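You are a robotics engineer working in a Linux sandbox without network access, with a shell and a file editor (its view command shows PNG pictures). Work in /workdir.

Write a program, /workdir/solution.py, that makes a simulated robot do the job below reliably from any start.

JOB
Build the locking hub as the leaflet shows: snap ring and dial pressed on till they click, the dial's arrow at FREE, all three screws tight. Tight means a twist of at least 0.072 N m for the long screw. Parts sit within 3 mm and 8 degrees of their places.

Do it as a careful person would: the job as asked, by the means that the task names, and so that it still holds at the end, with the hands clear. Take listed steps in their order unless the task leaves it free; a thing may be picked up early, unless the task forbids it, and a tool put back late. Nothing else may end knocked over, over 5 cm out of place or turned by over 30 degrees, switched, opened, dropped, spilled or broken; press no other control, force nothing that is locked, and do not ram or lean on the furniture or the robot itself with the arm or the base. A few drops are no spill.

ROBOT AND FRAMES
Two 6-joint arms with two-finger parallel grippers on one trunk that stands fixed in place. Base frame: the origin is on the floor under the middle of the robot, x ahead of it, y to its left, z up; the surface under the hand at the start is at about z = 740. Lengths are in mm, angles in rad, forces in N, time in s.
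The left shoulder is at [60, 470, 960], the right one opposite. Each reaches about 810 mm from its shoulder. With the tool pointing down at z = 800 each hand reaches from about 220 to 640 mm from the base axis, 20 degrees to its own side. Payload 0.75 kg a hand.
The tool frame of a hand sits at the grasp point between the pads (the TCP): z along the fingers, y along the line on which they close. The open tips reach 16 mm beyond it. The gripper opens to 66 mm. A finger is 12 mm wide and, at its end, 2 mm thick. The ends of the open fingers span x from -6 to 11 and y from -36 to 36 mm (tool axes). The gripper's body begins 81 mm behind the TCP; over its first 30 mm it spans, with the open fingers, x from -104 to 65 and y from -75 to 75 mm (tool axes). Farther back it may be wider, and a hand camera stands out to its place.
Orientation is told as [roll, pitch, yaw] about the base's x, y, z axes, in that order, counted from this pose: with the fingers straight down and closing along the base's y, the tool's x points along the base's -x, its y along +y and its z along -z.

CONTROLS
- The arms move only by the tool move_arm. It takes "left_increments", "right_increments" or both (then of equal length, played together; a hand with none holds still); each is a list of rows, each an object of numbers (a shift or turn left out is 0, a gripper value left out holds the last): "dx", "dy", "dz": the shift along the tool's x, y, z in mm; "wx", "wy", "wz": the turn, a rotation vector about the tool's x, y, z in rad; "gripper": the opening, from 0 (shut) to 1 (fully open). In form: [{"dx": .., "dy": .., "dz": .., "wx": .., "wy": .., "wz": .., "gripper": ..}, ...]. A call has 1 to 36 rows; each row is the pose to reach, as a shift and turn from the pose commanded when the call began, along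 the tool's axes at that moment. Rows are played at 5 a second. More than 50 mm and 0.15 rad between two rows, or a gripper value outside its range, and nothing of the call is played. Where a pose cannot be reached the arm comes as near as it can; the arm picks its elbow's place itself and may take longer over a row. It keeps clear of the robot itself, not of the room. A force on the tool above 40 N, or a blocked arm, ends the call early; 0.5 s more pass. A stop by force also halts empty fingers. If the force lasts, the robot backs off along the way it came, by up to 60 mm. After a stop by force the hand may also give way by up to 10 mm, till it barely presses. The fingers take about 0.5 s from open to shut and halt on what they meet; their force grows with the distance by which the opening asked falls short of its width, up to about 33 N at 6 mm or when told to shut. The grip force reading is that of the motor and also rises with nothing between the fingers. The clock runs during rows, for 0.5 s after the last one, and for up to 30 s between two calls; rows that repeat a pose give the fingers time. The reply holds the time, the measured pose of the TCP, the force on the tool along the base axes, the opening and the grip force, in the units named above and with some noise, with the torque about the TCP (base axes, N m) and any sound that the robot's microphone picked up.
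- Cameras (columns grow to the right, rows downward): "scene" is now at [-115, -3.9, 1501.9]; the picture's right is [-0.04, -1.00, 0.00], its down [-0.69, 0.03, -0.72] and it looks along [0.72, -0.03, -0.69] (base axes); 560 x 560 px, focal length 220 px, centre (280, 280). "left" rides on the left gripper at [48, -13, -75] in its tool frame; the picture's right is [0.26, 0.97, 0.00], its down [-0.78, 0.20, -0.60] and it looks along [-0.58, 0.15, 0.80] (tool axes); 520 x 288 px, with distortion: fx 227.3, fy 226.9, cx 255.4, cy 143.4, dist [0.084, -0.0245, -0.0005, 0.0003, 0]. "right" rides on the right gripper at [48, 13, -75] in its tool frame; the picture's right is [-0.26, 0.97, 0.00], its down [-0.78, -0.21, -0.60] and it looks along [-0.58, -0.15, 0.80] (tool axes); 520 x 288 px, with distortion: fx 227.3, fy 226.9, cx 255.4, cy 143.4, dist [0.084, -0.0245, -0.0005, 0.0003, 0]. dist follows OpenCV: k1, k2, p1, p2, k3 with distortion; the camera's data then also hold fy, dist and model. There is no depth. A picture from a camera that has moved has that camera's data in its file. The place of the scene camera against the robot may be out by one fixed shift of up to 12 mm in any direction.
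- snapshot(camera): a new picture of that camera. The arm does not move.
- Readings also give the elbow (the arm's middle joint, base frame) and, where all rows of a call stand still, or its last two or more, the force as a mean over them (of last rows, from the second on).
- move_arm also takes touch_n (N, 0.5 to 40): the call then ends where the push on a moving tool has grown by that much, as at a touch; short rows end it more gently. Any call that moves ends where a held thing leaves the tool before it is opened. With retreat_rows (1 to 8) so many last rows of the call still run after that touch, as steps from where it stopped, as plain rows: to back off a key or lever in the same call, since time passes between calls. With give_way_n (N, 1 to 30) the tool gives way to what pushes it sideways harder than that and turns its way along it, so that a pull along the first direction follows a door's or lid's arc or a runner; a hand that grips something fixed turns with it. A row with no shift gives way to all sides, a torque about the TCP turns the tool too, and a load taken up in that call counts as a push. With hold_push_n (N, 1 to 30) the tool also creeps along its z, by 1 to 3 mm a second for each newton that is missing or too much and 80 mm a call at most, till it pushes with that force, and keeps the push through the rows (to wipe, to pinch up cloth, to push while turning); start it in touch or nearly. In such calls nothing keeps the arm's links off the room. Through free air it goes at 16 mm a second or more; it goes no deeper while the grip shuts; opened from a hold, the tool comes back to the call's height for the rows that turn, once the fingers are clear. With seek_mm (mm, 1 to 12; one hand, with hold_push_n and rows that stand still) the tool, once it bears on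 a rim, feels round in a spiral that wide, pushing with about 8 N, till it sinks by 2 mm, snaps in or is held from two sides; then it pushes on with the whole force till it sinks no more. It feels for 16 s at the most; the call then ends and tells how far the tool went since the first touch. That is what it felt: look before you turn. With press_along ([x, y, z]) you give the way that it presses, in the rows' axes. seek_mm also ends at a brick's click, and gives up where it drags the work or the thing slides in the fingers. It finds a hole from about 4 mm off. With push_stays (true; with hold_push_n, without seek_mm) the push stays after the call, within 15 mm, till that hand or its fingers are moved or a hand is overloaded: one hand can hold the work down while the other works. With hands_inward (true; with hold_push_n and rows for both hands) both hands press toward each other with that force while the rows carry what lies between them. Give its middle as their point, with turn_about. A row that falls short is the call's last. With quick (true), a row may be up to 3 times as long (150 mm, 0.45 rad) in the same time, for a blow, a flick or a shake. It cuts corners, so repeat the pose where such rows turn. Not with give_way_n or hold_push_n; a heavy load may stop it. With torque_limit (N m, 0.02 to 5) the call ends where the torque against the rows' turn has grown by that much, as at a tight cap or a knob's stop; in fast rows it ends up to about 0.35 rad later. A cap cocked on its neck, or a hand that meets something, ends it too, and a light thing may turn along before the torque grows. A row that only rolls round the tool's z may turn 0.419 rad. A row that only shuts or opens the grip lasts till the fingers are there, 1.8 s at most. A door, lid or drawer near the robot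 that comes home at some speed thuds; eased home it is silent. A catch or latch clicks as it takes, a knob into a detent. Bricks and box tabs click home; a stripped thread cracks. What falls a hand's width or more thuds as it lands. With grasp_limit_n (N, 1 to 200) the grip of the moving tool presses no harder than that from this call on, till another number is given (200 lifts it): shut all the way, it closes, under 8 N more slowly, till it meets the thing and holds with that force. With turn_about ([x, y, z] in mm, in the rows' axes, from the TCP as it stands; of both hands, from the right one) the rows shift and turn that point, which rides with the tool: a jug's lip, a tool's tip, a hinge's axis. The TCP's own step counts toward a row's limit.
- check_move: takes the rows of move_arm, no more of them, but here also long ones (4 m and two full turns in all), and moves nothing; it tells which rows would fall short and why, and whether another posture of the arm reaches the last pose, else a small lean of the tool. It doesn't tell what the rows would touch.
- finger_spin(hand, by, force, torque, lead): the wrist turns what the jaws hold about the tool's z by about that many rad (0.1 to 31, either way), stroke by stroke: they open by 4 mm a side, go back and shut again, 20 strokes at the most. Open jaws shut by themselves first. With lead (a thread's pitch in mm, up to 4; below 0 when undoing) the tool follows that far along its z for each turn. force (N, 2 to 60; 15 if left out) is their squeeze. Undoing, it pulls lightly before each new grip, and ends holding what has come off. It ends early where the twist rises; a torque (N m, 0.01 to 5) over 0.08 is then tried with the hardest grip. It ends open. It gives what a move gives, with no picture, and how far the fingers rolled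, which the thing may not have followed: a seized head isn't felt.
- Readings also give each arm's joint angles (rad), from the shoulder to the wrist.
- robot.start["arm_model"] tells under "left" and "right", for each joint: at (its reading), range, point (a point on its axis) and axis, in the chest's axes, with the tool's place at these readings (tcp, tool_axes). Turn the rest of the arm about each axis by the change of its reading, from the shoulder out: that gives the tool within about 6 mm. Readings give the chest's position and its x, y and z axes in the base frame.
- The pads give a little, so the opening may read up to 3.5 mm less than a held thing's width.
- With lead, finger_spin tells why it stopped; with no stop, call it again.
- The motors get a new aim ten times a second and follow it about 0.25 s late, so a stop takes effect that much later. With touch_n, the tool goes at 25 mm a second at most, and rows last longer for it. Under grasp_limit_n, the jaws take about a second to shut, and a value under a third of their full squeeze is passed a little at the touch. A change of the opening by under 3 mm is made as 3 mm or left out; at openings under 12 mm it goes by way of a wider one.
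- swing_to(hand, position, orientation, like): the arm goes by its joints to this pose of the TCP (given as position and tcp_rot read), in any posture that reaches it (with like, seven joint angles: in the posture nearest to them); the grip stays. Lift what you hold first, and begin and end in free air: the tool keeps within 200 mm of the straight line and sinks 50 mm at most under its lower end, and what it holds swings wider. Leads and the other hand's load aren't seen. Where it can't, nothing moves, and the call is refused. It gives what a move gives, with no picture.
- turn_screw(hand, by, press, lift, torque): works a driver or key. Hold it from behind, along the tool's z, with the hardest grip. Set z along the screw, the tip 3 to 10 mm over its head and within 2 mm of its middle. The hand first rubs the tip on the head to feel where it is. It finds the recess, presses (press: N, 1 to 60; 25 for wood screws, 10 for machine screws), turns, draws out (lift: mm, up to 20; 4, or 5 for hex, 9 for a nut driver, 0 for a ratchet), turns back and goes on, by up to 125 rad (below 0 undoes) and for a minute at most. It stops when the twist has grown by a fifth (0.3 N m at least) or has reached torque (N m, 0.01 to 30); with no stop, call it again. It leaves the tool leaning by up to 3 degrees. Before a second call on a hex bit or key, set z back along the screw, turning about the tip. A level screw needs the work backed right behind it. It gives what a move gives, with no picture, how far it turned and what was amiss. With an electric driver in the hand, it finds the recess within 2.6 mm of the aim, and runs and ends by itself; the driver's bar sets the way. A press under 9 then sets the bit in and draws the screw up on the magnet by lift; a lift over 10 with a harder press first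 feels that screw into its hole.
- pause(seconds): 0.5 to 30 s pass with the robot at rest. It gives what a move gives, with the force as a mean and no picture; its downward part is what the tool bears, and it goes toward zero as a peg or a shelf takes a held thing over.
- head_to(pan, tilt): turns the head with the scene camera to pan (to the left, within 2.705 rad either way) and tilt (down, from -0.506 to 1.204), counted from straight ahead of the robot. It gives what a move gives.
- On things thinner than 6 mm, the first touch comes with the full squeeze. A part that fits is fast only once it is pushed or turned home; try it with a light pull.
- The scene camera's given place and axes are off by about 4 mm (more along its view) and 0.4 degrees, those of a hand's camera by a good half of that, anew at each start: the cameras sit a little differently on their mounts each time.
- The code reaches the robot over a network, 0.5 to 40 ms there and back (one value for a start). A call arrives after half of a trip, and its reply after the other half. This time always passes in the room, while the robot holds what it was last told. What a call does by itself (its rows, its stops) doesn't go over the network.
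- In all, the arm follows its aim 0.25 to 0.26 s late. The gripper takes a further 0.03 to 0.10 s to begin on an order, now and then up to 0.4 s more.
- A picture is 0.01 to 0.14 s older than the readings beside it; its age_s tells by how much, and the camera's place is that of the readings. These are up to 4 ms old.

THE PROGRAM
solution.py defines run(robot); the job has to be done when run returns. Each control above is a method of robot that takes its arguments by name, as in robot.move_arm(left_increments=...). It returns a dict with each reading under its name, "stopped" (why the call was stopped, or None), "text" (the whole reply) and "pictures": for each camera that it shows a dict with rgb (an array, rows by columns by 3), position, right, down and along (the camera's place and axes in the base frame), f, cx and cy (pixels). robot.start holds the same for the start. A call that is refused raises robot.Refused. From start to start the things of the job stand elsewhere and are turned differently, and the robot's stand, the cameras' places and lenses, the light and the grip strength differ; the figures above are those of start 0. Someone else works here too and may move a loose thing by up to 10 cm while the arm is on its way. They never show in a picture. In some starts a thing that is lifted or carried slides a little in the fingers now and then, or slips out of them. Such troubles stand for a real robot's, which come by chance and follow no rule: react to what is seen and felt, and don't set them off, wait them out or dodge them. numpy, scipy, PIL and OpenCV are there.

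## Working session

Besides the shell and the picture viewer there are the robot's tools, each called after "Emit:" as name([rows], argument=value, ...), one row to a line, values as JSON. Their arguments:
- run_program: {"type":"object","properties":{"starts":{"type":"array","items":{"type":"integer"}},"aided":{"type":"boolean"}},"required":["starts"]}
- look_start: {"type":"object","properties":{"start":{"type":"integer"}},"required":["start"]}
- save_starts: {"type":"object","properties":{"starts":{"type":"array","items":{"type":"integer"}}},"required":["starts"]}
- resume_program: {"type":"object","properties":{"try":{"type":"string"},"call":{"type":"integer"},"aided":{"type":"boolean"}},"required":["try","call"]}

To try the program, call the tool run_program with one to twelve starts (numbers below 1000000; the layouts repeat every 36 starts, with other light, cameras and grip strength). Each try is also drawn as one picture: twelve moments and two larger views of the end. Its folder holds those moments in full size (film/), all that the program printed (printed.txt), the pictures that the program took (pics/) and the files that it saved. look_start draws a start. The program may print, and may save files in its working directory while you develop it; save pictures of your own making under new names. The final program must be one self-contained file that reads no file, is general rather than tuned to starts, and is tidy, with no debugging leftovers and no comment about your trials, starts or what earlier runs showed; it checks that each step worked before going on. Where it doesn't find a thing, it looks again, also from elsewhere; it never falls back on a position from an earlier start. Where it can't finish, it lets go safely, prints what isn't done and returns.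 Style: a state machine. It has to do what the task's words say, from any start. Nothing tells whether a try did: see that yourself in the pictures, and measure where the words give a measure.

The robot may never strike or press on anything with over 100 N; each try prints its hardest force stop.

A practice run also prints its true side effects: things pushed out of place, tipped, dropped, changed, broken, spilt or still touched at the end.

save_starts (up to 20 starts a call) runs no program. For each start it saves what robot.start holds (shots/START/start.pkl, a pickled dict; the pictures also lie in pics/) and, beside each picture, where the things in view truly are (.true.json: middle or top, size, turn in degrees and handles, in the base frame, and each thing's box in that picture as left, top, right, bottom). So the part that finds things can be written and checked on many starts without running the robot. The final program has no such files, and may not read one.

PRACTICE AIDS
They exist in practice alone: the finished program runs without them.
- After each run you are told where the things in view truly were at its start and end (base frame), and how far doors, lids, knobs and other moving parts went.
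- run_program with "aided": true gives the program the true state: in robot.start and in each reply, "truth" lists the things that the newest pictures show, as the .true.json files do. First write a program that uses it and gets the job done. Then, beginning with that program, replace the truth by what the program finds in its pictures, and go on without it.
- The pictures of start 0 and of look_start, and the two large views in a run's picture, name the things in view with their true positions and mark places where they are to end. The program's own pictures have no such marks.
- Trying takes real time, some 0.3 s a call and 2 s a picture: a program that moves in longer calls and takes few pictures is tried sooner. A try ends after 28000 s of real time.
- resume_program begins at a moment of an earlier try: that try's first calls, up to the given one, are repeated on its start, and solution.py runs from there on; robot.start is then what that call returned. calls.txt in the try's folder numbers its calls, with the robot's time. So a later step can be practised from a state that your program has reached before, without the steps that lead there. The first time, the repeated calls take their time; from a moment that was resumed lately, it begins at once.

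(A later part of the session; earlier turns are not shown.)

```bash
cd /workdir && cat src/d_camera.py src/d_fit.py src/e_shapes.py
```

```text
# ---------------------------------------------------------------- pictures

LIGHT = np.array([1.0, 1.0, 1.0]) / 3
DARK = -LIGHT
RED = np.array([1.0, -0.5, -0.5])
GREEN = np.array([-0.5, 1.0, -0.5])
YELLOW = np.array([0.5, 0.5, -1.0])
BLUE = np.array([-1.0, 0.0, 1.0])
ANY = np.zeros(3)

FINGER = np.array([[8.3, 0.75, 18.2], [-1.5, 0.3, 17.0], [-23.6, 6.3, -45.0], [17.1, 19.1, -25.0]])
FINGER_HULLS = [
    np.vstack([FINGER, [[-34, 9, -75], [20.5, 26, -42], [18, 7, -36], [20, 34, -70]]]),
    np.array([[18, 7, -36], [25, 8, -46], [28, 9, -56], [27, 10, -66], [18, 26, -36], [25, 26, -46],
              [28, 27, -56], [27, 28, -66], [0, 10, -75], [0, 30, -75]], float)]
HAND_HULLS = [np.array([[x, y, z] for x in (-30, 30) for y in (-75, 75) for z in (-81, -110)], float),
              np.array([[x, y, z] for x, z in ((57, -68), (70, -85), (30, -100), (30, -60)) for y in (-27, 27)], float),
              np.array([[x, y, z] for x in (-104, -40) for y in (-30, 30) for z in (-81, -110)], float)]


def nominal_mount(sign):
    """A hand camera's place in the tool frame, as drawn."""
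    along = unit(np.array([-0.577, -0.1535 * sign, 0.802]))
    right = np.array([-0.2565 * sign, 0.9665, 0.0])
    right = unit(right - along * (right @ along))
    return pose([47.7, 12.6 * sign, -74.8], np.column_stack([right, np.cross(along, right), along]))


def on_fingers(points, width):
    """Points of one finger, put on both fingers at this opening."""
    return [(points + [0, width / 2, 0]) * [1, side, 1] for side in (1, -1)]


class Picture:
    """One picture with its lens, the camera's place, and the pixels that something near hides."""

    def __init__(self, data, place, side=None):
        self.pose, self.side = place, side
        self.tones = 60 * np.log(data["rgb"].astype(np.float32) + 25)
        self.slopes = [ndimage.gaussian_filter(self.tones, (1.3, 1.3, 0), order) for order in ((0, 1, 0), (1, 0, 0))]
        self.focal = np.array([data["f"], data.get("fy", data["f"])])
        self.centre = np.array([data["cx"], data["cy"]])
        self.dist = np.asarray(data.get("dist", np.zeros(5)), float)
        self.blocked = np.zeros(self.tones.shape[:2], np.uint8)

    def pixels(self, P):
        """Where points in the camera's frame are seen."""
        z = np.maximum(P[..., 2], 1.0)
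        x, y = np.clip(P[..., 0] / z, -1.6, 1.6), np.clip(P[..., 1] / z, -1.6, 1.6)
        k1, k2, p1, p2, k3 = self.dist
        r = x * x + y * y
        g = 1 + np.minimum(r, 2.0) * (k1 + np.minimum(r, 2.0) * (k2 + r * k3))
        u = x * g + 2 * p1 * x * y + p2 * (r + 2 * x * x)
        v = y * g + p1 * (r + 2 * y * y) + 2 * p2 * x * y
        return np.stack([u, v], -1) * self.focal + self.centre

    def project(self, P):
        return self.pixels(apply(inv(self.pose), P))

    def rays(self, uv):
        K = np.array([[self.focal[0], 0, self.centre[0]], [0, self.focal[1], self.centre[1]], [0, 0, 1]])
        xy = cv2.undistortPoints(np.asarray(uv, float).reshape(-1, 1, 2), K, self.dist).reshape(-1, 2)
        return unit(np.c_[xy, np.ones(len(xy))]) @ self.pose[:3, :3].T

    def clear(self, uv):
        rows, cols = self.blocked.shape
        u, v = np.round(uv[..., 0]).astype(int), np.round(uv[..., 1]).astype(int)
        inside = (u > 2) & (u < cols - 3) & (v > 2) & (v < rows - 3)
        return inside & (self.blocked[np.clip(v, 0, rows - 1), np.clip(u, 0, cols - 1)] == 0)

    def cover(self, points, margin=2):
        """Marks what the hull of these points hides."""
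        a, b = np.triu_indices(len(points), 1)
        dense = np.vstack([points[a] + t * (points[b] - points[a]) for t in (0, 0.25, 0.5, 0.75, 1)])
        hull = cv2.convexHull(np.round(self.project(dense)).astype(np.int32))
        cv2.fillConvexPoly(self.blocked, hull, 1)
        cv2.polylines(self.blocked, [hull], True, 1, 2 * margin)


def sample(image, uv):
    uv = uv.astype(np.float32)
    return cv2.remap(image, uv[..., 0], uv[..., 1], cv2.INTER_LINEAR, borderMode=cv2.BORDER_REPLICATE)


# ---------------------------------------------------------------- shapes and their fitting
#
# An edge sample is a row of four vectors: its point, the direction of the edge, the direction that
# leads off the face that it bounds, and the tone by which that face stands out from what is beside it.

def polygon(radius, centre=(0, 0), n=None):
    """Corners that run anticlockwise round a circle and close on the first."""
    n = n or int(np.clip(2.6 * radius, 16, 110))
    angles = np.arange(n + 1) * 2 * np.pi / n
    return np.c_[np.cos(angles), np.sin(angles)] * radius / np.cos(np.pi / n) + centre[:2]


def rounded_square(half, power=2.7):
    corners = unit(polygon(18.0))
    return corners * half / (abs(corners) ** power).sum(1, keepdims=True) ** (1 / power)


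def rectangle(half_x, half_y, centre=(0, 0)):
    return np.array([[1, 1], [-1, 1], [-1, -1], [1, -1], [1, 1]]) * [half_x, half_y] + np.array(centre, float)


def segment(a, b, out, tone, n):
    a, b = np.array(a, float), np.array(b, float)
    t = (np.arange(n)[:, None] + 0.5) / n
    return np.c_[a + t * (b - a), np.tile(np.r_[unit(b - a), out, tone], (n, 1))]


def rim(corners, z, tone, step=2.0, hole=False):
    """Level edges through corners that run anticlockwise round a face, or round a hole in it."""
    corners = np.c_[np.array(corners, float), np.full(len(corners), z)]
    return np.vstack([segment(a, b, unit(np.cross(b - a, -UP if hole else UP)), tone, max(1, int(norm(b - a) / step)))
                      for a, b in zip(corners, corners[1:])])


def circle(radius, z, tone, centre=(0, 0), hole=False):
    return rim(polygon(radius, centre), z, tone, hole=hole)


def tube(outer, z0, z1, inner=0.0, centre=(0, 0)):
    return np.array([centre[0], centre[1], outer, inner, z0, z1], float)


class Wall:
    """An upright wall round a convex solid or a bore. Which of its edges show depends on the eye."""

    def __init__(self, corners, z0, z1, tone, bevel=0.3, foot=True, top=True, brow=None, hole=False, step=2.0):
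        self.corners, self.z0, self.z1, self.tone, self.hole, self.step = corners, z0, z1, tone, hole, step
        self.rims = []
        for wanted, z, way in ((foot, z0, -1), (top, z1, 1)):
            edges = rim(corners, z, tone, step, hole)
            edges[:, :3] -= bevel * (edges[:, 6:9] + way * UP)
            self.rims += [(edges, z, way)] * wanted
        if brow is not None:
            edges = rim(corners, z1, brow, step, hole)
            edges[:, :3] -= 2 * bevel * edges[:, 6:9]
            self.rims.append((edges, z1, -1))

    def outline(self, eye):
        found = [edges[(((eye - edges[:, :3]) * edges[:, 6:9]).sum(1) > 0) != ((eye[2] - z) * way > 0)]
                 for edges, z, way in self.rims]
        to = self.corners[:-1] - eye[:2]
        middle = to.mean(0)
        bearing = np.arctan2(to @ [-middle[1], middle[0]], to @ middle)
        if not self.hole and np.ptp(bearing) < 2.2:
            for k, side in ((bearing.argmax(), 1), (bearing.argmin(), -1)):
                found.append(segment([*self.corners[k], self.z0 + 1], [*self.corners[k], self.z1 - 1],
                                     side * unit(np.cross(UP, [*to[k], 0])), self.tone,
                                     int(max(3, 1.5 * (self.z1 - self.z0) / self.step))))
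        return found


class Shape:
    """A thing's fixed edges, its walls, and the tubes by which it hides what lies behind it."""

    def __init__(self, edges=(), walls=(), tubes=()):
        self.edges, self.walls, self.tubes = list(edges), list(walls), np.array(tubes).reshape(-1, 6)

    def outline(self, eye):
        edges = np.vstack([np.zeros((0, 12)), *self.edges, *(e for wall in self.walls for e in wall.outline(eye))])
        return edges[~self.hides(edges[:, :3], eye)]

    def hides(self, P, eye):
        """Which points cannot be seen from the eye."""
        x, y, outer, inner, z0, z1 = self.tubes.T
        ray = unit(eye - P)[:, :, None]
        climb = np.where(abs(ray[:, 2]) < 1e-6, 1e-6, ray[:, 2])
        first, last = np.sort([(z0 - P[:, 2:]) / climb, (z1 - P[:, 2:]) / climb], 0)
        first, u, v = np.maximum(first, 0.5), P[:, :1] - x, P[:, 1:2] - y
        nearest = np.clip(-(u * ray[:, 0] + v * ray[:, 1]) / (1.000001 - climb ** 2), first, last)
        r = [np.hypot(u + t * ray[:, 0], v + t * ray[:, 1]) for t in (nearest, first, last)]
        return ((first < last) & (r[0] < outer) & (np.maximum(r[1], r[2]) > inner)).any(1)


class Thing:
    """A shape at a pose."""

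    def __init__(self, shape, pose):
        self.shape, self.pose = shape, pose


def edges_in_view(shape, T, eye, others=()):
    """The edge samples of a shape at pose T that show past other shapes, each given with its pose."""
    edges = shape.outline(apply(inv(T), eye))
    for other, S in others:
        edges = edges[~other.hides(apply(inv(S) @ T, edges[:, :3]), apply(inv(S), eye))]
    return edges


def project_edges(picture, T, edges):
    """Edge samples in a picture, and the directions along and across them. T is in the camera's frame."""
    P = apply(T, edges[:, :3])
    uv = picture.pixels(P)
    along = unit(picture.pixels(P + 0.1 * edges[:, 3:6] @ T[:3, :3].T) - uv)
    across = np.c_[along[:, 1], -along[:, 0]]
    off_face = picture.pixels(P + 0.1 * edges[:, 6:9] @ T[:3, :3].T) - uv
    return uv, along, across * np.where((off_face * across).sum(1) < 0, -1, 1)[:, None]


def edge_strength(slope, edges):
    """How well slopes of tone (samples, places, channels) agree with what each edge sample expects."""
    unsigned = np.sqrt((slope @ LIGHT) ** 2 + 0.6 * (slope @ BLUE) ** 2)
    return np.where(edges[:, 9:].any(1)[:, None], -np.einsum("nsc,nc->ns", slope, edges[:, 9:]), unsigned)


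class Match:
    """The steps in tone that lie across a thing's edge samples in one picture."""

    def __init__(self, picture, T, edges, reach):
        uv, along, across = project_edges(picture, T, edges)
        steps = np.arange(-reach - 1.5, reach + 1.51, 0.5)
        line = uv[:, None] + steps[:, None] * across[:, None]
        profile = sum(sample(picture.tones, line + k * along[:, None]) for k in (-0.8, 0, 0.8)) / 3
        strength = edge_strength(2 * ndimage.gaussian_filter1d(profile, 1.2, axis=1, order=1, mode="nearest"), edges)
        middle = strength[:, 1:-1]
        peaks = (middle >= strength[:, :-2]) & (middle > strength[:, 2:]) & (middle > 1.5) & picture.clear(line[:, 1:-1])
        merit = np.where(peaks, np.sqrt(abs(middle)) * np.exp(-0.5 * (steps[1:-1] / (0.9 * reach)) ** 2), 0)
        rows, best = np.arange(len(uv)), merit.argmax(1) + 1
        before, peak, after = (strength[rows, best + k] for k in (-1, 0, 1))
        offset = steps[best] + 0.25 * (before - after) / np.minimum(before - 2 * peak + after, -1e-6)
        seen = picture.clear(uv)
        found = seen & (merit.max(1) > 0)
        self.picture, self.seen, self.points, self.across = picture, int(seen.sum()), edges[found, :3], across[found]
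        self.targets, self.weights = (uv + across * offset[:, None])[found], np.minimum(peak[found] / 7, 1)

    def weigh(self, T, scale):
        """What the match tells of a small motion of the thing, and where it pulls it."""
        P = apply(T, self.points)
        miss = ((self.targets - self.picture.pixels(P)) * self.across).sum(1)
        gain = self.across * self.picture.focal / P[:, 2:]
        push = np.c_[gain, -(gain * P[:, :2]).sum(1) / P[:, 2]] @ T[:3, :3]
        J = np.c_[push, np.cross(self.points, push)]
        trust = self.weights / (1 + (miss / scale) ** 2) ** 2
        self.merit = float((np.sqrt(self.weights) / (1 + miss ** 4)).sum())
        return J.T @ (J * trust[:, None]), J.T @ (trust * miss)


def doubt(sigmas, node=None, about=None):
    """The covariance of a pose from its doubts in mm and rad: along its own axes, or those of another frame."""
    A = np.eye(6) if node is None else adjoint(inv(node.pose) @ about)
    return A @ np.diag(np.square(sigmas)) @ A.T


class Fit:
    """Fits things to pictures. Those things and cameras whose doubt is given move; the others stay.

    `riding` names the camera that a thing is carried with. `hiding` lists things that only hide the others.
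    """

    def __init__(self, things, pictures, doubts, reaches=(5, 3, 2), starts=(), riding=(), hiding=()):
        self.poses = {node: node.pose for node in (*things, *pictures, *hiding)}
        self.poses.update(starts)
        self.slots = {node: slice(6 * k, 6 * k + 6) for k, node in enumerate(doubts)}
        for reach in reaches:
            views = [(picture, thing, self.visible(thing, picture, (*things, *hiding)))
                     for picture in pictures for thing in things]
            self.matches = {(picture, thing): Match(picture, self.between(picture, thing), edges, reach)
                            for picture, thing, edges in views if len(edges)}
            for k in range(4):
                self.settle(doubts, dict(riding), max(0.5, 0.35 * reach * 0.7 ** k))

    def between(self, a, b):
        return inv(self.poses[a]) @ self.poses[b]

    def visible(self, thing, picture, others):
        return edges_in_view(thing.shape, self.poses[thing], self.poses[picture][:3, 3],
                             [(other.shape, self.poses[other]) for other in others if other is not thing])

    def settle(self, doubts, riding, scale):
        """One step toward the poses that agree best with the matches and with what was believed."""
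        ties = [(*pair, *match.weigh(self.between(*pair), scale)) for pair, match in self.matches.items()]
        for node, covariance in doubts.items():
            carrier, information = riding.get(node), np.linalg.inv(covariance)
            believed = self.poses[carrier] @ inv(carrier.pose) @ node.pose if carrier else node.pose
            ties.append((carrier, node, information, -information @ untwist(inv(believed) @ self.poses[node])))
        self.information, total = np.zeros((6 * len(doubts),) * 2), np.zeros(6 * len(doubts))
        for a, b, information, pull in ties:
            A = np.zeros((6, len(total)))
            if a in self.slots:
                A[:, self.slots[a]] = -adjoint(self.between(b, a))
            if b in self.slots:
                A[:, self.slots[b]] = np.eye(6)
            self.information += A.T @ information @ A
            total += A.T @ pull
        step = np.linalg.solve(self.information, total)
        for node, slot in self.slots.items():
            self.poses[node] = self.poses[node] @ twist(step[slot])

    def covariance(self, node):
        return np.linalg.inv(self.information)[self.slots[node], self.slots[node]]

    def score(self, *nodes, least=20):
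        """The share of the edges in view that were found in their places: of all, of a thing, or in a picture."""
        matches = [match for pair, match in self.matches.items() if all(node in pair for node in nodes)]
        return sum(match.merit for match in matches) / max(sum(match.seen for match in matches), least)


def agreement(shape, picture, T, shifts, hiding=()):
    """How well the outline of a shape at pose T lies on the picture's edges, for each of some shifts."""
    edges = edges_in_view(shape, T, picture.pose[:3, 3], [(other.shape, other.pose) for other in hiding])
    if not len(edges):
        return np.zeros(len(shifts))
    edges = edges[::1 + len(edges) * len(shifts) // 150000]
    across = project_edges(picture, inv(picture.pose) @ T, edges)[2]
    uv = picture.project(apply(T, edges[:, :3])[:, None] + shifts)
    slope = sum(sample(picture.slopes[k], uv) * across[:, k, None, None] for k in (0, 1))
    clear = picture.clear(uv)
    return (np.clip(edge_strength(slope, edges) / 4, -0.3, 1) * clear).sum(0) / np.maximum(clear.sum(0), len(edges) / 2)


def peaks(shape, picture, guesses, span, count, hiding=()):
    """The likeliest poses of a shape among those that lie within `span` mm beside some guesses."""
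    step = max(norm(guesses[0][:3, 3] - picture.pose[:3, 3]) / 150.0, span / 40.0)
    ticks = np.arange(-int(span / step), int(span / step) + 1) * step
    shifts, found = np.array([[x, y, 0.0] for x in ticks for y in ticks]), []
    for guess in guesses:
        value = agreement(shape, picture, guess, shifts, hiding).reshape(len(ticks), -1)
        found += [(value.flat[k], shifted(guess, shifts[k]))
                  for k in np.flatnonzero(value == ndimage.maximum_filter(value, 5))]
    return [T for _, T in sorted(found, key=lambda peak: -peak[0])[:count]]


def best_turns(shape, pictures, T, period, count=2):
    """The likeliest turns of a shape about its own axis."""
    turns = [T @ pose(R=rot_z(a)) for a in np.arange(0, period, 0.06)]
    merit = [sum(agreement(shape, picture, S, np.zeros((1, 3)))[0] for picture in pictures) for S in turns]
    best = np.flatnonzero(merit == ndimage.maximum_filter1d(merit, 5, mode="wrap"))
    return [turns[k] for k in sorted(best, key=lambda k: -merit[k])[:count]]


def refine(shape, pictures, T, sigmas, reaches=(5, 3, 2), hiding=()):
    """The score and the pose of a shape that is fitted from a guess."""
    thing = Thing(shape, T)
    fit = Fit([thing], pictures, {thing: doubt(sigmas, thing, pose(T[:3, 3]))}, reaches, hiding=hiding)
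    return fit.score(), fit.poses[thing]


def spots(shape, pictures, guesses, span, sigmas, period=0.0, tries=3, hiding=()):
    """Poses of a shape near some guesses, the likeliest first; at any turn if its look repeats only after `period`."""
    starts = peaks(shape, pictures[-1], guesses, span, tries, hiding)
    if period:
        centred = [refine(shape, pictures, T, np.r_[sigmas[:5], 1e-3], (4, 2), hiding)[1] for T in starts]
        starts = [S for T in centred for S in best_turns(shape, pictures, T, period)]
    return ranked((-score, T) for score, T in (refine(shape, pictures, T, sigmas, hiding=hiding) for T in starts))


def spot(shape, pictures, guesses, span, sigmas, period=0.0, tries=3, hiding=()):
    """The score and the pose of a shape near some guesses."""
    return refine(shape, pictures, spots(shape, pictures, guesses, span, sigmas, period, tries, hiding)[0], sigmas, (2,), hiding)


def cross_in(picture, middle):
    """How clearly a picture shows a screw's light cross near a point, and how that is turned."""
    ticks = np.arange(-3.0, 3.1, 0.2)
    centres = middle + np.array([[x, y, 0] for x, y in product(ticks, ticks)])
    rings = np.array([polar(radius, k * np.pi / 16) for radius in (1.5, 1.9, 2.3, 2.7) for k in range(32)])
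    tones = sample(picture.tones, picture.project(centres[:, None] + rings)).mean(2).reshape(-1, 4, 32).mean(1)
    waves = np.fft.ifft(tones)[:, 1:16]
    wave = waves[(abs(waves[:, 3]) - 0.3 * np.linalg.norm(waves[:, :3], axis=1)).argmax()]
    return abs(wave[3]) / (norm(abs(wave)) + 1e-6), np.angle(wave[3]) / 4


def fit_mount(data, sign, width):
    """A hand camera's true place on its hand, from the outline of the fingers."""
    near, far, back, outer = FINGER
    one = [(0.85 * near + 0.15 * far, 0.85 * far + 0.15 * near, [0, -1, 1], 8),
           (0.97 * far + 0.03 * back, back, [-1, -1, 0], 25), (0.95 * near + 0.05 * outer, outer, [1, 0, 0.3], 25)]
    edges = [segment(*on_fingers(np.array([a, b]), width)[k], np.array(out) * [1, side, 1], DARK, n)
             for a, b, out, n in one for k, side in enumerate((1, -1))]
    fingers, picture = Thing(Shape(edges), inv(nominal_mount(sign))), Picture(data, np.eye(4))
    fits = [Fit([fingers], [picture], {fingers: doubt([3, 3, 3, 0.004, 0.004, 0.004])}, (8, 5, 3, 2),
                {fingers: fingers.pose @ pose(3.5 * (np.array(shift) - 1))}) for shift in np.ndindex(3, 3, 3)]
    best = max(fits, key=Fit.score)
    return best.score(), inv(best.poses[fingers])


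# ---------------------------------------------------------------- the parts of the hub
#
# A part's frame lies in the middle of its underside, with its axes as the base's once it is fitted.
# The base's frame lies in the middle of the flange's top.

FLANGE = 770.0
BOLT_CIRCLE = 37.5
SCREW_PLACES = [polar(BOLT_CIRCLE, np.radians(a)) for a in (0, 130, -130)]
PIN_PLACES = [polar(BOLT_CIRCLE, np.radians(a)) for a in (45, -45)]
ARROW = [(1.55, -12.2), (1.55, 7.7), (4.5, 7.7), (0, 20.1), (-4.5, 7.7), (-1.55, 7.7), (-1.55, -12.2), (1.55, -12.2)]


def holes(radius, z, places):
    return [circle(radius, z, LIGHT, place, hole=True) for place in places]


def tabs(inner, outer, half, z, tone, hole=False):
    """The outline of two lugs or keyways, to the left and to the right."""
    corners = np.array([(half, inner), (half, outer), (-half, outer), (-half, inner)])
    return [rim(side * corners, z, tone, 1.0, hole) for side in (1, -1)]


def between_tabs(edges):
    return edges[abs(edges[:, 0]) > 5.5]


def ring(outer, inner, height, tone, bevel):
    return Shape(walls=[Wall(polygon(outer), 0, height, tone, bevel),
                        Wall(polygon(inner), 0, height, tone + 0.5 * LIGHT, bevel, brow=LIGHT, hole=True)],
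                 tubes=[tube(outer - 1, 0.5, height - 0.5, inner + 0.8)])


BASE = Shape([*holes(2.45, 0, SCREW_PLACES), *holes(4.05, 0, PIN_PLACES), circle(6.75, 33.1, ANY),
              *[circle(5.1, -18.2, LIGHT, corner) for corner in rectangle(46.35, 58.4)[:4]]],
             [Wall(rectangle(58.6, 70.75), -29, -22, DARK, 0.4, step=4.0),
              Wall(polygon(48.05), -22, 0, ANY, 0.0, foot=False, brow=ANY)],
             [tube(47.0, -22, -0.5), tube(9.5, 0, 24), tube(7.5, 0, 32)])
PIN = Shape(walls=[Wall(polygon(3.95, n=28), 0, 26, DARK, 0.7)], tubes=[tube(3.3, 0.8, 25.2)])
WASHER = ring(19.0, 11.5, 4, YELLOW, 0.35)
GEAR = Shape([rim([polar(11.65, k * np.pi / 3 + np.pi / 6)[:2] for k in range(7)], 20, LIGHT, 1.5, hole=True)],
             [Wall(polygon(18.65), 0, 20, DARK, 0.5)], [tube(17.5, 0.6, 19.4, 12.5)])
SNAP_RING = ring(14.0, 8.45, 6, YELLOW, 0.3)
SPRING = Shape(walls=[Wall(polygon(24.35), 0.5, 26, BLUE, 0.0), Wall(polygon(20.4), 0.5, 26, BLUE, 0.0, hole=True)],
               tubes=[tube(23.5, 1, 25, 21.5)])
BODY = Shape([circle(44.9, 34, LIGHT), between_tabs(circle(30.1, 34, LIGHT, hole=True)), *holes(2.95, 34, SCREW_PLACES),
              *holes(3.95, 34, PIN_PLACES), *tabs(31.5, 35.05, 3.95, 34, LIGHT, hole=True)],
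             [Wall(polygon(45.05), 0, 34, ANY, 0.5, top=False)], [tube(44.2, 0.6, 33.5, 30.8)])
CLUTCH = Shape(walls=[Wall(polygon(29.5), 0.8, 14, YELLOW, 0.0),
                      *[Wall(rectangle(3.6, 2.9, (0, y)), 0.8, 14, YELLOW, 0.0, step=1.5) for y in (-30.9, 30.9)]],
               tubes=[tube(28.9, 1.2, 13.6, 18), *[tube(2.8, 1.2, 13.6, centre=(0, y)) for y in (-30.5, 30.5)]])
CAM = Shape([circle(7.0, 25.6, ANY)],
            [Wall(polygon(27.0), 5.6, 14.3, LIGHT), Wall(polygon(6.9), 14.3, 25.6, ANY, foot=False, top=False)],
            [tube(26.3, 6.1, 13.8), tube(6.3, 13, 25.1)])
COVER = Shape([circle(7.5, 20, ANY, hole=True), *holes(2.95, 20, SCREW_PLACES), circle(3.0, 20, GREEN, (0, 30.7)),
               circle(3.0, 20, RED, (0, -30.7))],
              [Wall(polygon(45.0), 0.6, 20, DARK, 0.05, brow=ANY)], [tube(44.2, 1.0, 19.5, 8.0)])
SCREW = Shape([circle(2.75, 64, LIGHT, hole=True)],
              [Wall(polygon(4.55, n=30), 60.5, 64, ANY, 0.65, step=1.0), Wall(polygon(2.5), 0, 60, ANY, top=False, step=3.0)],
              [tube(3.85, 60.7, 63.3)])
DIAL = Shape([rim(ARROW, 25, LIGHT, 1.3)],
             [Wall(polygon(26.5), 1.0, 8, RED), Wall(rectangle(6.15, 21.75), 8, 25, RED, 0.4, foot=False)],
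             [tube(25.7, 1.5, 7.5), *[tube(5.7, 7, 24.3, centre=(0, y)) for y in np.linspace(-15.5, 15.5, 9)]])

DRIVER = Shape(walls=[Wall(polygon(2.95), 4, 43.5, ANY, foot=False, top=False),
                      Wall(rounded_square(13.1, 3.0), 43.5, 47.5, YELLOW, 0.8, top=False),
                      Wall(rounded_square(12.1, 3.0), 55.1, 57.6, 0.5 * DARK - YELLOW, 0.0, top=False),
                      Wall(rounded_square(16.3), 66.3, 88, DARK, foot=False, top=False),
                      Wall(rounded_square(16.3), 88, 90.1, YELLOW, 0.0, top=False),
                      Wall(rounded_square(15.6), 90.9, 93, YELLOW, 0.0, foot=False)],
               tubes=[tube(11.2, 44, 66), tube(15.1, 66, 90.5), tube(2.3, 4, 43)])
BOARD = Shape(holes(4.2, 18, [(-35.4, 69.6), (35.4, 69.6)]), [Wall(rectangle(75.5, 100.8), 0, 12, YELLOW, step=12.0)])
HOLDER = Shape(walls=[Wall(rectangle(30, 69.3), 0, 12, YELLOW, step=4.0),
                      Wall(rectangle(14, 59), 12, 51, YELLOW, foot=False, brow=LIGHT, step=4.0)],
               tubes=[tube(13, 12, 50, centre=(0, y)) for y in np.linspace(-46, 46, 9)])


class Part(Thing):
    """A loose part, how it is gripped, and where it goes. Its pose is where it was last seen.

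    period: the turn after which it looks the same (0 if round). span: its width between the fingers.
    aside: how far from its axis the fingers close. low: how far above its underside the fingertips end.
    avoid: how far the fingers must keep round from its lugs or keyways. steep: the most lean that it is lifted with.
    mate: the shape that it is aimed by. nose: how far above its underside it meets that.
    play, sway: how far off its mate's axis, and how far tilted, it may be when it is lowered.
    entry, free, seat: how high over the flange it meets its mate, is let go, and is at home.
    push: the most force that it is lowered with. force: the most that it is pressed home with, if it has to be.
    cross: how the recess of a screw, or the driver's bit, was seen to be turned.
    """

    def __init__(self, name, shape, radius, height, span, low, entry, free, seat, period=0.0, aside=0.0, avoid=0.0,
                 steep=1.0, place=(0, 0), mate=BASE, nose=0.0, play=1.7, sway=0.12, squeeze=200.0, spare=7.0, push=3.0,
                 force=0.0):
        super().__init__(shape, None)
        self.name, self.radius, self.height, self.period, self.mate = name, radius, height, period, mate
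        self.span, self.low, self.aside, self.avoid, self.steep, self.squeeze = span, low, aside, avoid, steep, squeeze
        self.entry, self.free, self.seat, self.play, self.push, self.force = entry, free, seat, play, push, force
        self.opening, self.lowest, self.nose, self.sway = min(span + 2 * spare, OPENING), low, pose(UP * nose), sway
        self.home, self.rod = pose([place[0], place[1], seat]), height > 3 * radius
        self.presses, self.coaxed, self.dropped, self.leads, self.doubted, self.cross = 0, 0, False, [], [], None

    def hull(self, T):
        return apply(T, [polar(self.radius, a, z) for a in np.arange(12) * np.pi / 6 for z in (0, self.height)])

    def leans(self, T):
        return not self.rod and tilt_of(T) > 0.1

    def attitudes(self):
        """The axes that it may have at rest: standing, and, if it is a thin rod, lying."""
        turns = np.arange(12 if self.shape is PIN else 24) * np.pi / 12
        return [[np.eye(3)], [rot_z(turn) @ rot_y(np.pi / 2) for turn in turns]][:1 + (self.radius < 10)]

    def laid(self, R, place):
        """Its pose when it rests with these axes, with its middle over a place."""
        hull = self.hull(pose(R=R))
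        return pose(place - np.r_[hull.mean(0)[:2], hull[:, 2].min()], R)


class Screw(Part):
    """owed: the turning that the fingers still have to give it. tries: how often the driver has been set on it."""

    def __init__(self, place):
        super().__init__("long screw", SCREW, 4.6, 64, 9.2, 57.5, 54, 4, -6, place=place, mate=COVER, push=6.0)
        self.owed, self.tries, self.tight = 14 * np.pi, 0, False

    def prospect(self, first, sweep):
        """The odds that a driver which sweeps clockwise from this turn takes hold and gets the screw tight."""
        idle = (first - self.cross + np.linspace(-0.18, 0.12, 7)) % (np.pi / 2)
        return np.clip((sweep - idle) / 0.85, 0, 1).mean()


def list_parts():
    """The parts in the leaflet's order."""
    return [*[Part("dowel pin", PIN, 4, 26, 8, 15, 0, -8, -11, place=place, play=1.8, push=13.0, force=33.0)
              for place in PIN_PLACES],
            Part("bronze thrust washer", WASHER, 19, 4, 38, -2.5, 24, 5, 0, sway=0.3),
            Part("drive gear", GEAR, 19, 20, 38, 8, 33, 6, 4, period=np.pi / 3, push=6.0),
            Part("snap ring", SNAP_RING, 14, 6, 28, -0.5, 33, 27.5, 25, sway=0.3, force=36.0),
            Part("return spring", SPRING, 24.5, 26, 49, 15, 26, 2, 0, play=4.0, squeeze=12.0),
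            Part("hub body", BODY, 45, 34, 15, 22, 15, 5, 0, period=2 * np.pi, aside=37.2, avoid=0.45),
            Part("clutch ring", CLUTCH, 33.5, 14, 59, 7.5, 34, 28.5, 26, period=np.pi, avoid=0.45),
            Part("nylon cam", CAM, 27, 26, 14, 16, 40, 36, 35),
            Part("hub cover", COVER, 45, 20, 40.5, 13, 49, 49, 34, period=2 * np.pi, aside=25.0, steep=0.36, spare=3.0,
                 mate=CAM, nose=17.0, play=0.9, sway=0.25),
            *map(Screw, SCREW_PLACES),
            Part("hub dial", DIAL, 26.5, 25, 53, 2.5, 61, 57, 54, period=2 * np.pi, mate=CAM, spare=6.0, force=36.0)]


def make_driver():
    return Part("stubby screwdriver", DRIVER, 18, 95, 34, 72, 60, 59.5, 56, period=np.pi / 2)
```

```bash
cd /workdir && cat src/f_plan.py src/h_work.py | head -400
```

```text
# ---------------------------------------------------------------- room and grips

HEADINGS = np.radians(np.arange(0, 360, 10))
LEANS = np.array([0.0, 0.1, 0.2, 0.28, 0.35, 0.42, 0.48, 0.54, 0.6, 0.66, 0.72, 0.78, 0.86, 0.94])
SLANTS = (-0.68, -0.6, -0.53, 0.0, 0.3, 0.55, 0.8, 0.88, 0.95)
TURNS = np.array([pose(R=rot_z(turn)) for turn in HEADINGS])
SWING_STEP = 0.06

# Points on the hand and its wrist, each with the room that it needs.
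FINGER_POINTS = np.array([[x, y, 17.6 - s, 0.5 + 0.06 * s] for s in (0, 4, 9, 15, 23, 33, 45, 60, 80)
                          for x in np.linspace(-1.5 - 0.36 * s, 8.3 + 0.2 * s, 3)
                          for y in (0.09 * s, min(2 + 0.4 * s, 24.0))])
BODY_POINTS = np.array([[x, y, -81, 5] for x in (-30, 0, 30) for y in np.arange(-75, 76, 15)]
                       + [[x, y, z, 4] for x, z in ((57, -68), (70, -85)) for y in (-27, -13, 0, 13, 27)]
                       + [[x, y, -81, 5] for x in (-104, -80, -55) for y in (-30, 0, 30)]
                       + [[0, 0, z, 42] for z in (-130, -165, -200)], float)
SIGHT_LINE = np.array([[48 - 45 * t, y * (1 - t), -75 + 89 * t, 2.0] for t in np.arange(0.15, 0.8, 0.08) for y in (-13, 13)])
PAD = np.array([[x, 0, 18.2 - 0.122 * (8.3 - x) - s] for s in np.arange(0, 9, 0.5)
                for x in np.linspace(-1.5 - 0.36 * s, 8.3 + 0.2 * s, 21)])


def hand_points(opening):
    fingers = [np.c_[points, FINGER_POINTS[:, 3]] for points in on_fingers(FINGER_POINTS[:, :3], opening)]
    return np.vstack([*fingers, BODY_POINTS])


def bulk(arm, opening=0.0):
    """Points on a hand and on what it holds, each with the room that it needs."""
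    points = [hand_points(max(arm.width, opening))]
    if arm.held:
        hull = arm.held.part.hull(arm.held.pose)
        points.append(np.c_[np.vstack([hull, (hull[::2] + hull[1::2]) / 2]), np.full(36, 2.0)])
    return np.vstack(points)


def apart(T, points, other):
    """The room that is left between a hand at poses T and the other hand."""
    P, others = carry(T, points), bulk(other)
    room = (cdist(P.reshape(-1, 3), apply(other.tool, others[:, :3])) - others[:, 3]).min(1)
    return (room.reshape(P.shape[:-1]) - points[:, 3]).min(-1)


def block(T, top, radius=0.0, half=(0, 0)):
    """Something that stands on the table: a box with rounded corners, or a cylinder."""
    return np.array([T[0, 3], T[1, 3], yaw_of(T), half[0], half[1], radius, top])


def gaps(P, blocks):
    """The distances from points to blocks; below zero inside."""
    x, y, yaw, half_x, half_y, radius, top = np.array(blocks).T
    dx, dy = P[..., :1] - x, P[..., 1:2] - y
    u = abs(dx * np.cos(yaw) + dy * np.sin(yaw)) - half_x
    v = abs(dy * np.cos(yaw) - dx * np.sin(yaw)) - half_y
    side = np.hypot(np.maximum(u, 0), np.maximum(v, 0)) + np.minimum(np.maximum(u, v), 0) - radius
    over = P[..., 2:3] - top
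    return np.hypot(np.maximum(side, 0), np.maximum(over, 0)) + np.minimum(np.maximum(side, over), 0)


def clearance(T, points, blocks):
    """The room that is left round the hand at poses T."""
    blocks = np.array(blocks)
    near = gaps(T[..., :3, 3].reshape(-1, 3), blocks).min(0)
    return (gaps(carry(T, points), blocks[near <= max(160.0, near.min())]).min(-1) - points[:, 3]).min(-1)


def pinch_pose(place, heading, lean):
    """The tool's pose with the lowest few millimetres of the pads round a place, and their ends level with it."""
    pad = PAD @ tool_axes(0, lean).T
    lowest = pad[:, 2].min()
    middle = pad[pad[:, 2] < lowest + 4.0, 0].mean()
    return pose(place - rot_z(heading) @ [middle, 0, lowest], tool_axes(heading, lean))


def grip_pose(part, heading, lean, side=1):
    """The tool's pose in the frame of a part that stands."""
    return pinch_pose(rot_z(heading) @ [0, side * part.aside, part.low], heading, lean)


def lying_grips(part, T):
    """The tool's poses in the frame of a rod that lies at T: near its upper end, with the fingertips just off the ground."""
    place = apply(T, [0, 0, part.height - (6.5 if part.shape is PIN else 11.0)]) - UP * (part.radius - 0.8)
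    along = np.arctan2(T[1, 2], T[0, 2])
    return inv(T) @ np.array([pinch_pose(place, along + turn, lean) for turn in (0, np.pi) for lean in SLANTS])


def tips_height(T):
    """The height at which the fingertips end, in the frame that the tool's pose is given in."""
    return apply(T, PAD)[:, 2].min()


def fingertip(R):
    """The point of the tool with which the shut fingers touch a level face."""
    heights = PAD @ R[2]
    return PAD[heights < heights.min() + 0.8].mean(0)


def swing(arm, T, grip, give=0.0):
    """The tool's poses as it turns clockwise about a part that it holds upright, or tipped by up to `give` to reach."""
    azimuth = arm.azimuth(T[:3, 3])
    turns = azimuth - heading_of(T @ grip) + np.arange(2.4, -2.4, -SWING_STEP)
    places = np.array([T @ pose(R=rot_z(turn)) for turn in turns])
    tips = np.clip((arm.stretch(places @ grip) - FULL_STRETCH) / 180.0, 0, give)
    places[:, :3, :3] = Rotation.from_rotvec(np.outer(tips, polar(1.0, azimuth - np.pi / 2))).as_matrix() @ places[:, :3, :3]
    return places @ grip


def all_grips(part):
    """A part's grips, by heading and then by side and lean, what each is worth in itself, and which can lift it."""
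    sides = (1, -1) if part.aside else (1,)
    grips = np.array([[grip_pose(part, heading, lean, side) for side in sides for lean in LEANS] for heading in HEADINGS])
    allowed = np.where(abs(wrap(HEADINGS, np.pi)) >= part.avoid, 0.0, -9.0)
    leans = np.tile(LEANS, len(sides))
    cost = 0.5 * np.minimum(leans / part.steep, 1) ** 2 + 3.0 * np.maximum(leans - 0.72, 0) * (leans <= part.steep)
    return grips, allowed[:, None] - cost, leans <= part.steep


def ease(arm, T, lift, points, blocks, close=()):
    """How comfortable working poses are, from 0 up to 2, or -1 where they will not do.

    The hand has to reach `lift` mm higher too. It should have room to `blocks`, and a clear view past them,
    and must not touch those in `close`.
    """
    slack = np.minimum(arm.slack(T), arm.slack(shifted(T, UP * lift)) + 3.0)
    value, reached = np.full(slack.shape, -1.0), slack >= 0
    if reached.any():
        T = T[reached]
        room = np.where(clearance(T, points, close) < 0, -1.0, clearance(T, points, blocks))
        comfort = np.sqrt(np.clip(slack[reached] / 28.0, 0, 1)) + np.sqrt(np.clip(room / 10.0, 0, 1))
        value[reached] = np.where(room < 0, -1.0, comfort * np.where(clearance(T, SIGHT_LINE, blocks) < 0, 0.6, 1.0))
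    return value


def longest_arc(arm, poses, points, blocks, slack=-3.0):
    """The longest run of these poses that an arm can pass through."""
    runs, count = ndimage.label((arm.slack(poses) > slack) & (clearance(poses, points, blocks) > 0))
    return max([poses[runs == k + 1] for k in range(count)], key=len, default=poses[:0])


class Clutter(Thing):
    """Blocks, as something that hides other things in a picture."""

    def __init__(self, blocks):
        super().__init__(self, np.eye(4))
        self.blocks = np.array(blocks)

    def hides(self, P, eye):
        near = self.blocks[gaps(P.mean(0), self.blocks) < 140] if len(P) else []
        if not len(near):
            return np.zeros(len(P), bool)
        return gaps(P[:, None] + unit(eye - P)[:, None] * np.arange(1.4, 9.0, 0.6)[:, None] ** 2, near).min((1, 2)) < -1


def viewpoints(arm, target, distance, blocks, leans=(0.0, 0.15, 0.3, 0.45, 0.6, 0.75)):
    """Poses from which the hand's camera sees a point just beyond the open fingers, with their headings."""
    sight = unit(np.array([-17.0, 0.0, 50.0]) - arm.mount[:3, 3])
    points, views = hand_points(OPENING), []
    for lean in leans:
        for turn in np.arange(-1.2, 1.21, 0.2):
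            R = tool_axes(arm.azimuth(target) + turn, lean)
            T = pose(target - R @ (arm.mount[:3, 3] + distance * sight), R)
            if arm.slack(T) > 6 and clearance(T, points, blocks) > 12:
                views.append((turn, lean, T))
    return views


def watch_pose(arm, R, target, distance, blocks):
    """The pose with these axes from which the camera sees a point between the fingers, backed off till there is room."""
    sight = unit(np.array([10.0, 0.0, 52.0]) - arm.mount[:3, 3])
    T, points = pose(target - R @ (arm.mount[:3, 3] + distance * sight), R), hand_points(OPENING)
    for _ in range(30):
        if clearance(T, points, blocks) > 8:
            break
        T = shifted(T, UP * 2 - 2 * R[:, 2])
    return arm.raised(T, 0)


# ---------------------------------------------------------------- the bench

OFFSET_DOUBT = np.array([0.03, 0.015, 0.02, 0.035, 0.04, 0.035, 8.0, 8.0, 5.0])
SIGHTING_DOUBT = [0.25, 0.25, 0.3, 0.003, 0.003, 0.002]
SURE, SEEN, FAINT, UNSEEN = 0.72, 0.55, 0.44, 0.33
ROOM = 22.0
TRUNK = block(np.eye(4), 886.0, half=(166, 800))
TABLE_TOP = block(pose([500, 0, 0]), TABLE, half=(900, 900))
HEAD_ROOM = block(pose([500, 0, 0]), 840.0, half=(900, 900))
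FINGER_GAP = 17.0
OVER_COVER = 56.0
DRIVER_TIP = 0.05
SHOVE_STEP, SHOVE_GAP = 4.0, 8.0


def keep_turn(part, T, like):
    """Of the poses in which a part looks just as at T, the one that is turned most like another."""
    turn = yaw_of(inv(T) @ like)
    return T @ pose(R=rot_z(turn - wrap(turn, part.period) if part.period else turn))


class Hold:
    """A part in a hand, with its pose in the tool's frame."""

    def __init__(self, part, pose, width):
        self.part, self.pose, self.width = part, pose, width

    def nose(self):
        return (self.pose @ self.part.nose)[:3, 3]


class Move:
    """How a part is taken next, and where to: to a place on the table, or, with none, to the hub at some turn."""

    def __init__(self, worth, arm, grip, turn=0.0, place=None, dragged=False):
        self.worth, self.arm, self.grip, self.turn, self.place, self.dragged = worth, arm, grip, turn, place, dragged
        self.axes = None


NO_MOVE = Move(-9.0, None, None)


def best_move(moves):
    return max(moves, key=lambda move: move.worth, default=NO_MOVE)


class Bench:
    """What is known of the bench and of the arms' errors, and the ways that the hands can take over it."""

    def __init__(self, robot):
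        left, right = self.arms = [Arm(robot, "left"), Arm(robot, "right")]
        left.partner, right.partner = right, left
        self.parts, self.driver, self.fitted = list_parts(), make_driver(), []
        self.base, self.sightings = Thing(BASE, None), []
        self.floors, self.holders, self.tall = [], {}, [HEAD_ROOM]
        self.tabletop, self.margin = None, None
        self.setbacks, self.chance = 0, np.random.default_rng(0)

    def loose(self):
        return [part for part in (*self.parts, self.driver) if part not in self.fitted]

    def whim(self, shape=()):
        """Something to add to the worth of choices, so that after a setback another one gets its turn."""
        return self.chance.normal(0, min(0.06 * self.setbacks, 0.25), shape)

    # -- room

    def outline(self, part, shrink=0.0):
        hull = part.hull(part.pose)
        middle = hull.mean(0)
        if lying(part.pose):
            along = rot_z(np.arctan2(part.pose[1, 2], part.pose[0, 2]))
            return block(pose(middle, along), hull[:, 2].max(), half=(part.height / 2, part.radius))
        return block(pose(middle), hull[:, 2].max() - shrink, np.hypot(*(hull - middle)[:, :2].T).max() - shrink)

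    def surroundings(self, without=None):
        """All that the hands have to keep clear of, but for the hub."""
        loose = [part for part in self.loose() if part is not without and part.pose is not None]
        return [TABLE_TOP, TRUNK, *self.floors, *self.holders.values(), *self.tall, *map(self.outline, loose)]

    def hub(self, shrink=0.0):
        """The hub as far as it is built."""
        if self.base.pose is None:
            return []
        T = self.base.pose
        return [block(T, FLANGE - 18, half=(59, 71)), block(T, FLANGE - shrink, 48), block(T, FLANGE + 33 - shrink, 9),
                *[self.outline(part, shrink) for part in self.fitted]]

    def blocks(self, without=None):
        return self.surroundings(without) + self.hub()

    def grounds(self):
        """What a part could rest on."""
        plate = block(self.base.pose, FLANGE - 22, half=(59, 71))
        return np.array([TABLE_TOP, *self.floors, plate, block(self.base.pose, FLANGE, 48)])

    def grounded(self, part):
        """A part's pose, moved onto what it rests on if it was measured a little over or under that."""
        hull, grounds = part.hull(part.pose), self.grounds()
        lowest = hull[hull[:, 2].argmin()]
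        place = lowest if part.leans(part.pose) else hull.mean(0)
        rises = grounds[gaps(np.r_[place[:2], TABLE - 1], grounds) < 0, 6] - lowest[2]
        rise = min(rises[rises > rises.max() - 7], key=abs)
        return shifted(part.pose, UP * rise) if -7 < rise < 10 and part is not self.driver else part.pose

    def routes(self, arm, T, opening):
        """Paths to a pose: those with room enough, from the lowest on, and at last the roomiest."""
        points, blocks = bulk(arm, opening or 0.0), self.blocks(arm.held and arm.held.part)

        def room(poses):
            return np.minimum(clearance(poses, points, blocks), apart(poses, points, arm.partner) - 10.0).min()

        tight, routes = min(ROOM, room(np.array([arm.tool, T])) + 5.0), []
        for detour, levels in (([], (0, *range(810, 1021, 30))), ([arm.rest], (0, 900, 990))):
            for level in levels:
                stops = [arm.raised(arm.tool, level), *detour, arm.raised(T, level)]
                across = [q for a, b in zip(stops, stops[1:]) for q in arm.joint_path(arm.joints(a), arm.joints(b))]
                path = arm.line_path(arm.tool, stops[0], 25.0) + across + arm.line_path(stops[-1], T, 20.0)
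                routes.append((min(room(np.array([arm.true_pose(q) for q in across])), ROOM if level or detour else tight), path))
                if routes[-1][0] >= ROOM:
                    yield path
                    if level > 880:
                        break
        yield max(routes, key=lambda route: route[0])[1]

    def travel(self, arm, goals, opening=None):
        """Takes a hand, over everything on the way, to a pose or to the first of some poses that it can get to."""
        blocks, first = self.blocks(arm.held and arm.held.part), None
        if not len(goals):
            raise Trouble("there is no room for the hand")
        for T in np.reshape(goals, (-1, 4, 4))[:10]:
            narrow = arm.held or clearance(T, bulk(arm, opening or 0.0), blocks) < ROOM - 5.0
            near = arm.raised(T, T[2, 3] + 20.0) if narrow else T
            paths = self.routes(arm, near, opening)
            first = first or (T, narrow, next(self.routes(arm, near, opening)))
            path = next(filter(arm.can_follow, paths), None)
            if path:
                break
        else:
            T, narrow, path = first
            say('  NO CHECKED WAY')
        stopped = arm.follow(path, opening)
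        if stopped == OUT_OF_REACH or narrow and not stopped:
            stopped = norm(arm.miss(T, PINCH)) > 60.0 or arm.line(T, 8.0)
        if stopped and (stopped != OUT_OF_REACH or norm(arm.miss(T, PINCH)) > 12.0):
            raise Trouble("the hand was stopped on its way")
        return T

    def park(self, arm):
        self.travel(arm, arm.rest)

    def use(self, arm):
        """Clears the other hand out of this one's way."""
        other = arm.partner
        if other.tool[1, 3] * -other.sign < 370 or other.tool[2, 3] < 940:
            self.park(other)

    # -- the hub, and the arms' errors

    def landmarks(self):
        """What the hub is known by in a picture, and the rest of it."""
        marks = [part for part in self.fitted if part.shape in (BODY, CLUTCH, CAM, COVER)]
        return [self.base, *marks], [part for part in self.fitted if part not in marks]

    def locate(self, arm, picture, q, span, sigmas, hiding=()):
        """Finds the hub in a picture taken with joints q, and takes that into the estimate of the arms' errors."""
        marks, rest = self.landmarks()
        doubts = {picture: doubt(sigmas, picture, self.base.pose)}
        found = peaks(BASE, picture, [self.base.pose], span, 4, self.fitted)
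        starts = [self.base.pose @ inv(T) @ picture.pose for T in found]
        fit = max((Fit(marks, [picture], doubts, (8, 5, 3, 2), {picture: start}, hiding=[*rest, *hiding])
                   for start in starts), key=Fit.score)
        say('  hub', arm.side, 'pic', picture.index, 'score %.2f' % fit.score(), untwist(inv(self.base.pose) @ picture.pose @ inv(fit.poses[picture]) @ self.base.pose) * DEG)
        note(fit)
        if fit.score() < SEEN:
            return None
        picture.pose = fit.poses[picture]
        covariance = 0.3 * fit.covariance(picture) + doubt(SIGHTING_DOUBT, picture, self.base.pose)
        self.sightings.append((arm, q, inv(picture.pose) @ self.base.pose, np.linalg.inv(np.linalg.cholesky(covariance))))
        return picture.pose

    def calibrate(self, base_doubt=1e-3):
        """Finds the arms' errors, and the base's place if that is in doubt, from all sightings of the hub."""
        base = np.r_[self.base.pose[:2, 3], yaw_of(self.base.pose)]
        scale, believed = np.r_[OFFSET_DOUBT, OFFSET_DOUBT, base_doubt * np.array([1, 1, 0.01])], np.r_[np.zeros(18), base]

        def misses(x):
            self.base.pose = pose([x[18], x[19], FLANGE], rot_z(x[20]))
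            for arm, offsets in zip(self.arms, (x[:9], x[9:18])):
                arm.offsets, arm.trim = offsets, np.eye(4)
            world = inv(self.base.pose)
            return np.concatenate([(x - believed) / scale] + [weight @ untwist(seen @ world @ arm.true_pose(q) @ arm.mount)
                                                              for arm, q, seen, weight in self.sightings])

        start = np.r_[self.arms[0].offsets, self.arms[1].offsets, base]
        left = misses(least_squares(misses, start, x_scale=scale, loss="soft_l1", f_scale=2.0, max_nfev=12).x)
        say('  calibrated', len(self.sightings), 'rms %.2f' % np.sqrt((left[21:] ** 2).mean()), *[arm.offsets * np.r_[[100] * 6, 1, 1, 1] for arm in self.arms], self.base.pose[:2, 3])
        for arm in self.arms:
            arm.set_trim(np.eye(4))

    # -- plans

    def free_spots(self, part, dragged):
        """Free places on the table that a part can be carried or dragged to: the roomiest near a few handy points."""
        grid, blocks = self.tabletop, self.blocks(part)[1:]
        room = np.minimum(gaps(grid, blocks).min(1), self.margin - 25.0) - part.radius
        wishes = self.base.pose[:3, 3] * [1, 0, 1] + [[-150, y, 0] for y in (0, 90, -90, 220, -220, 380, -380)]
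        merits = [np.minimum(room, 45) - 0.3 * np.linalg.norm(grid - wish, axis=1) - 1e6 * (room < 14) for wish in wishes]
        if dragged:
            way = part.pose[:3, 3] + np.linspace(0, 1, 24)[:, None, None] * (grid - part.pose[:3, 3])
            rooms = gaps(way, blocks).min(2) - part.radius
            barred = (rooms.min(0) < np.minimum(rooms[0] - 1.0, 7.0)) | (room < 10)
            merits = [np.minimum(room, 25) - np.linalg.norm(grid - arm.shoulder, axis=1) - 1e6 * barred
                      - cost * np.linalg.norm(grid - part.pose[:3, 3], axis=1) for arm in self.arms for cost in (0.2, 0.5, 0.7)]
        return [pose(grid[k]) for k in sorted({int(merit.argmax()) for merit in merits if merit.max() > -1e5})]

    def comfort(self, part, poses, lift, opening):
        """For each arm, how comfortable these poses are for the hand that takes a part."""
        outside, hub = self.surroundings(part), self.hub(1.5)
        return np.array([ease(arm, poses, lift, hand_points(opening), outside, hub) for arm in self.arms])

    def route(self, part):
```

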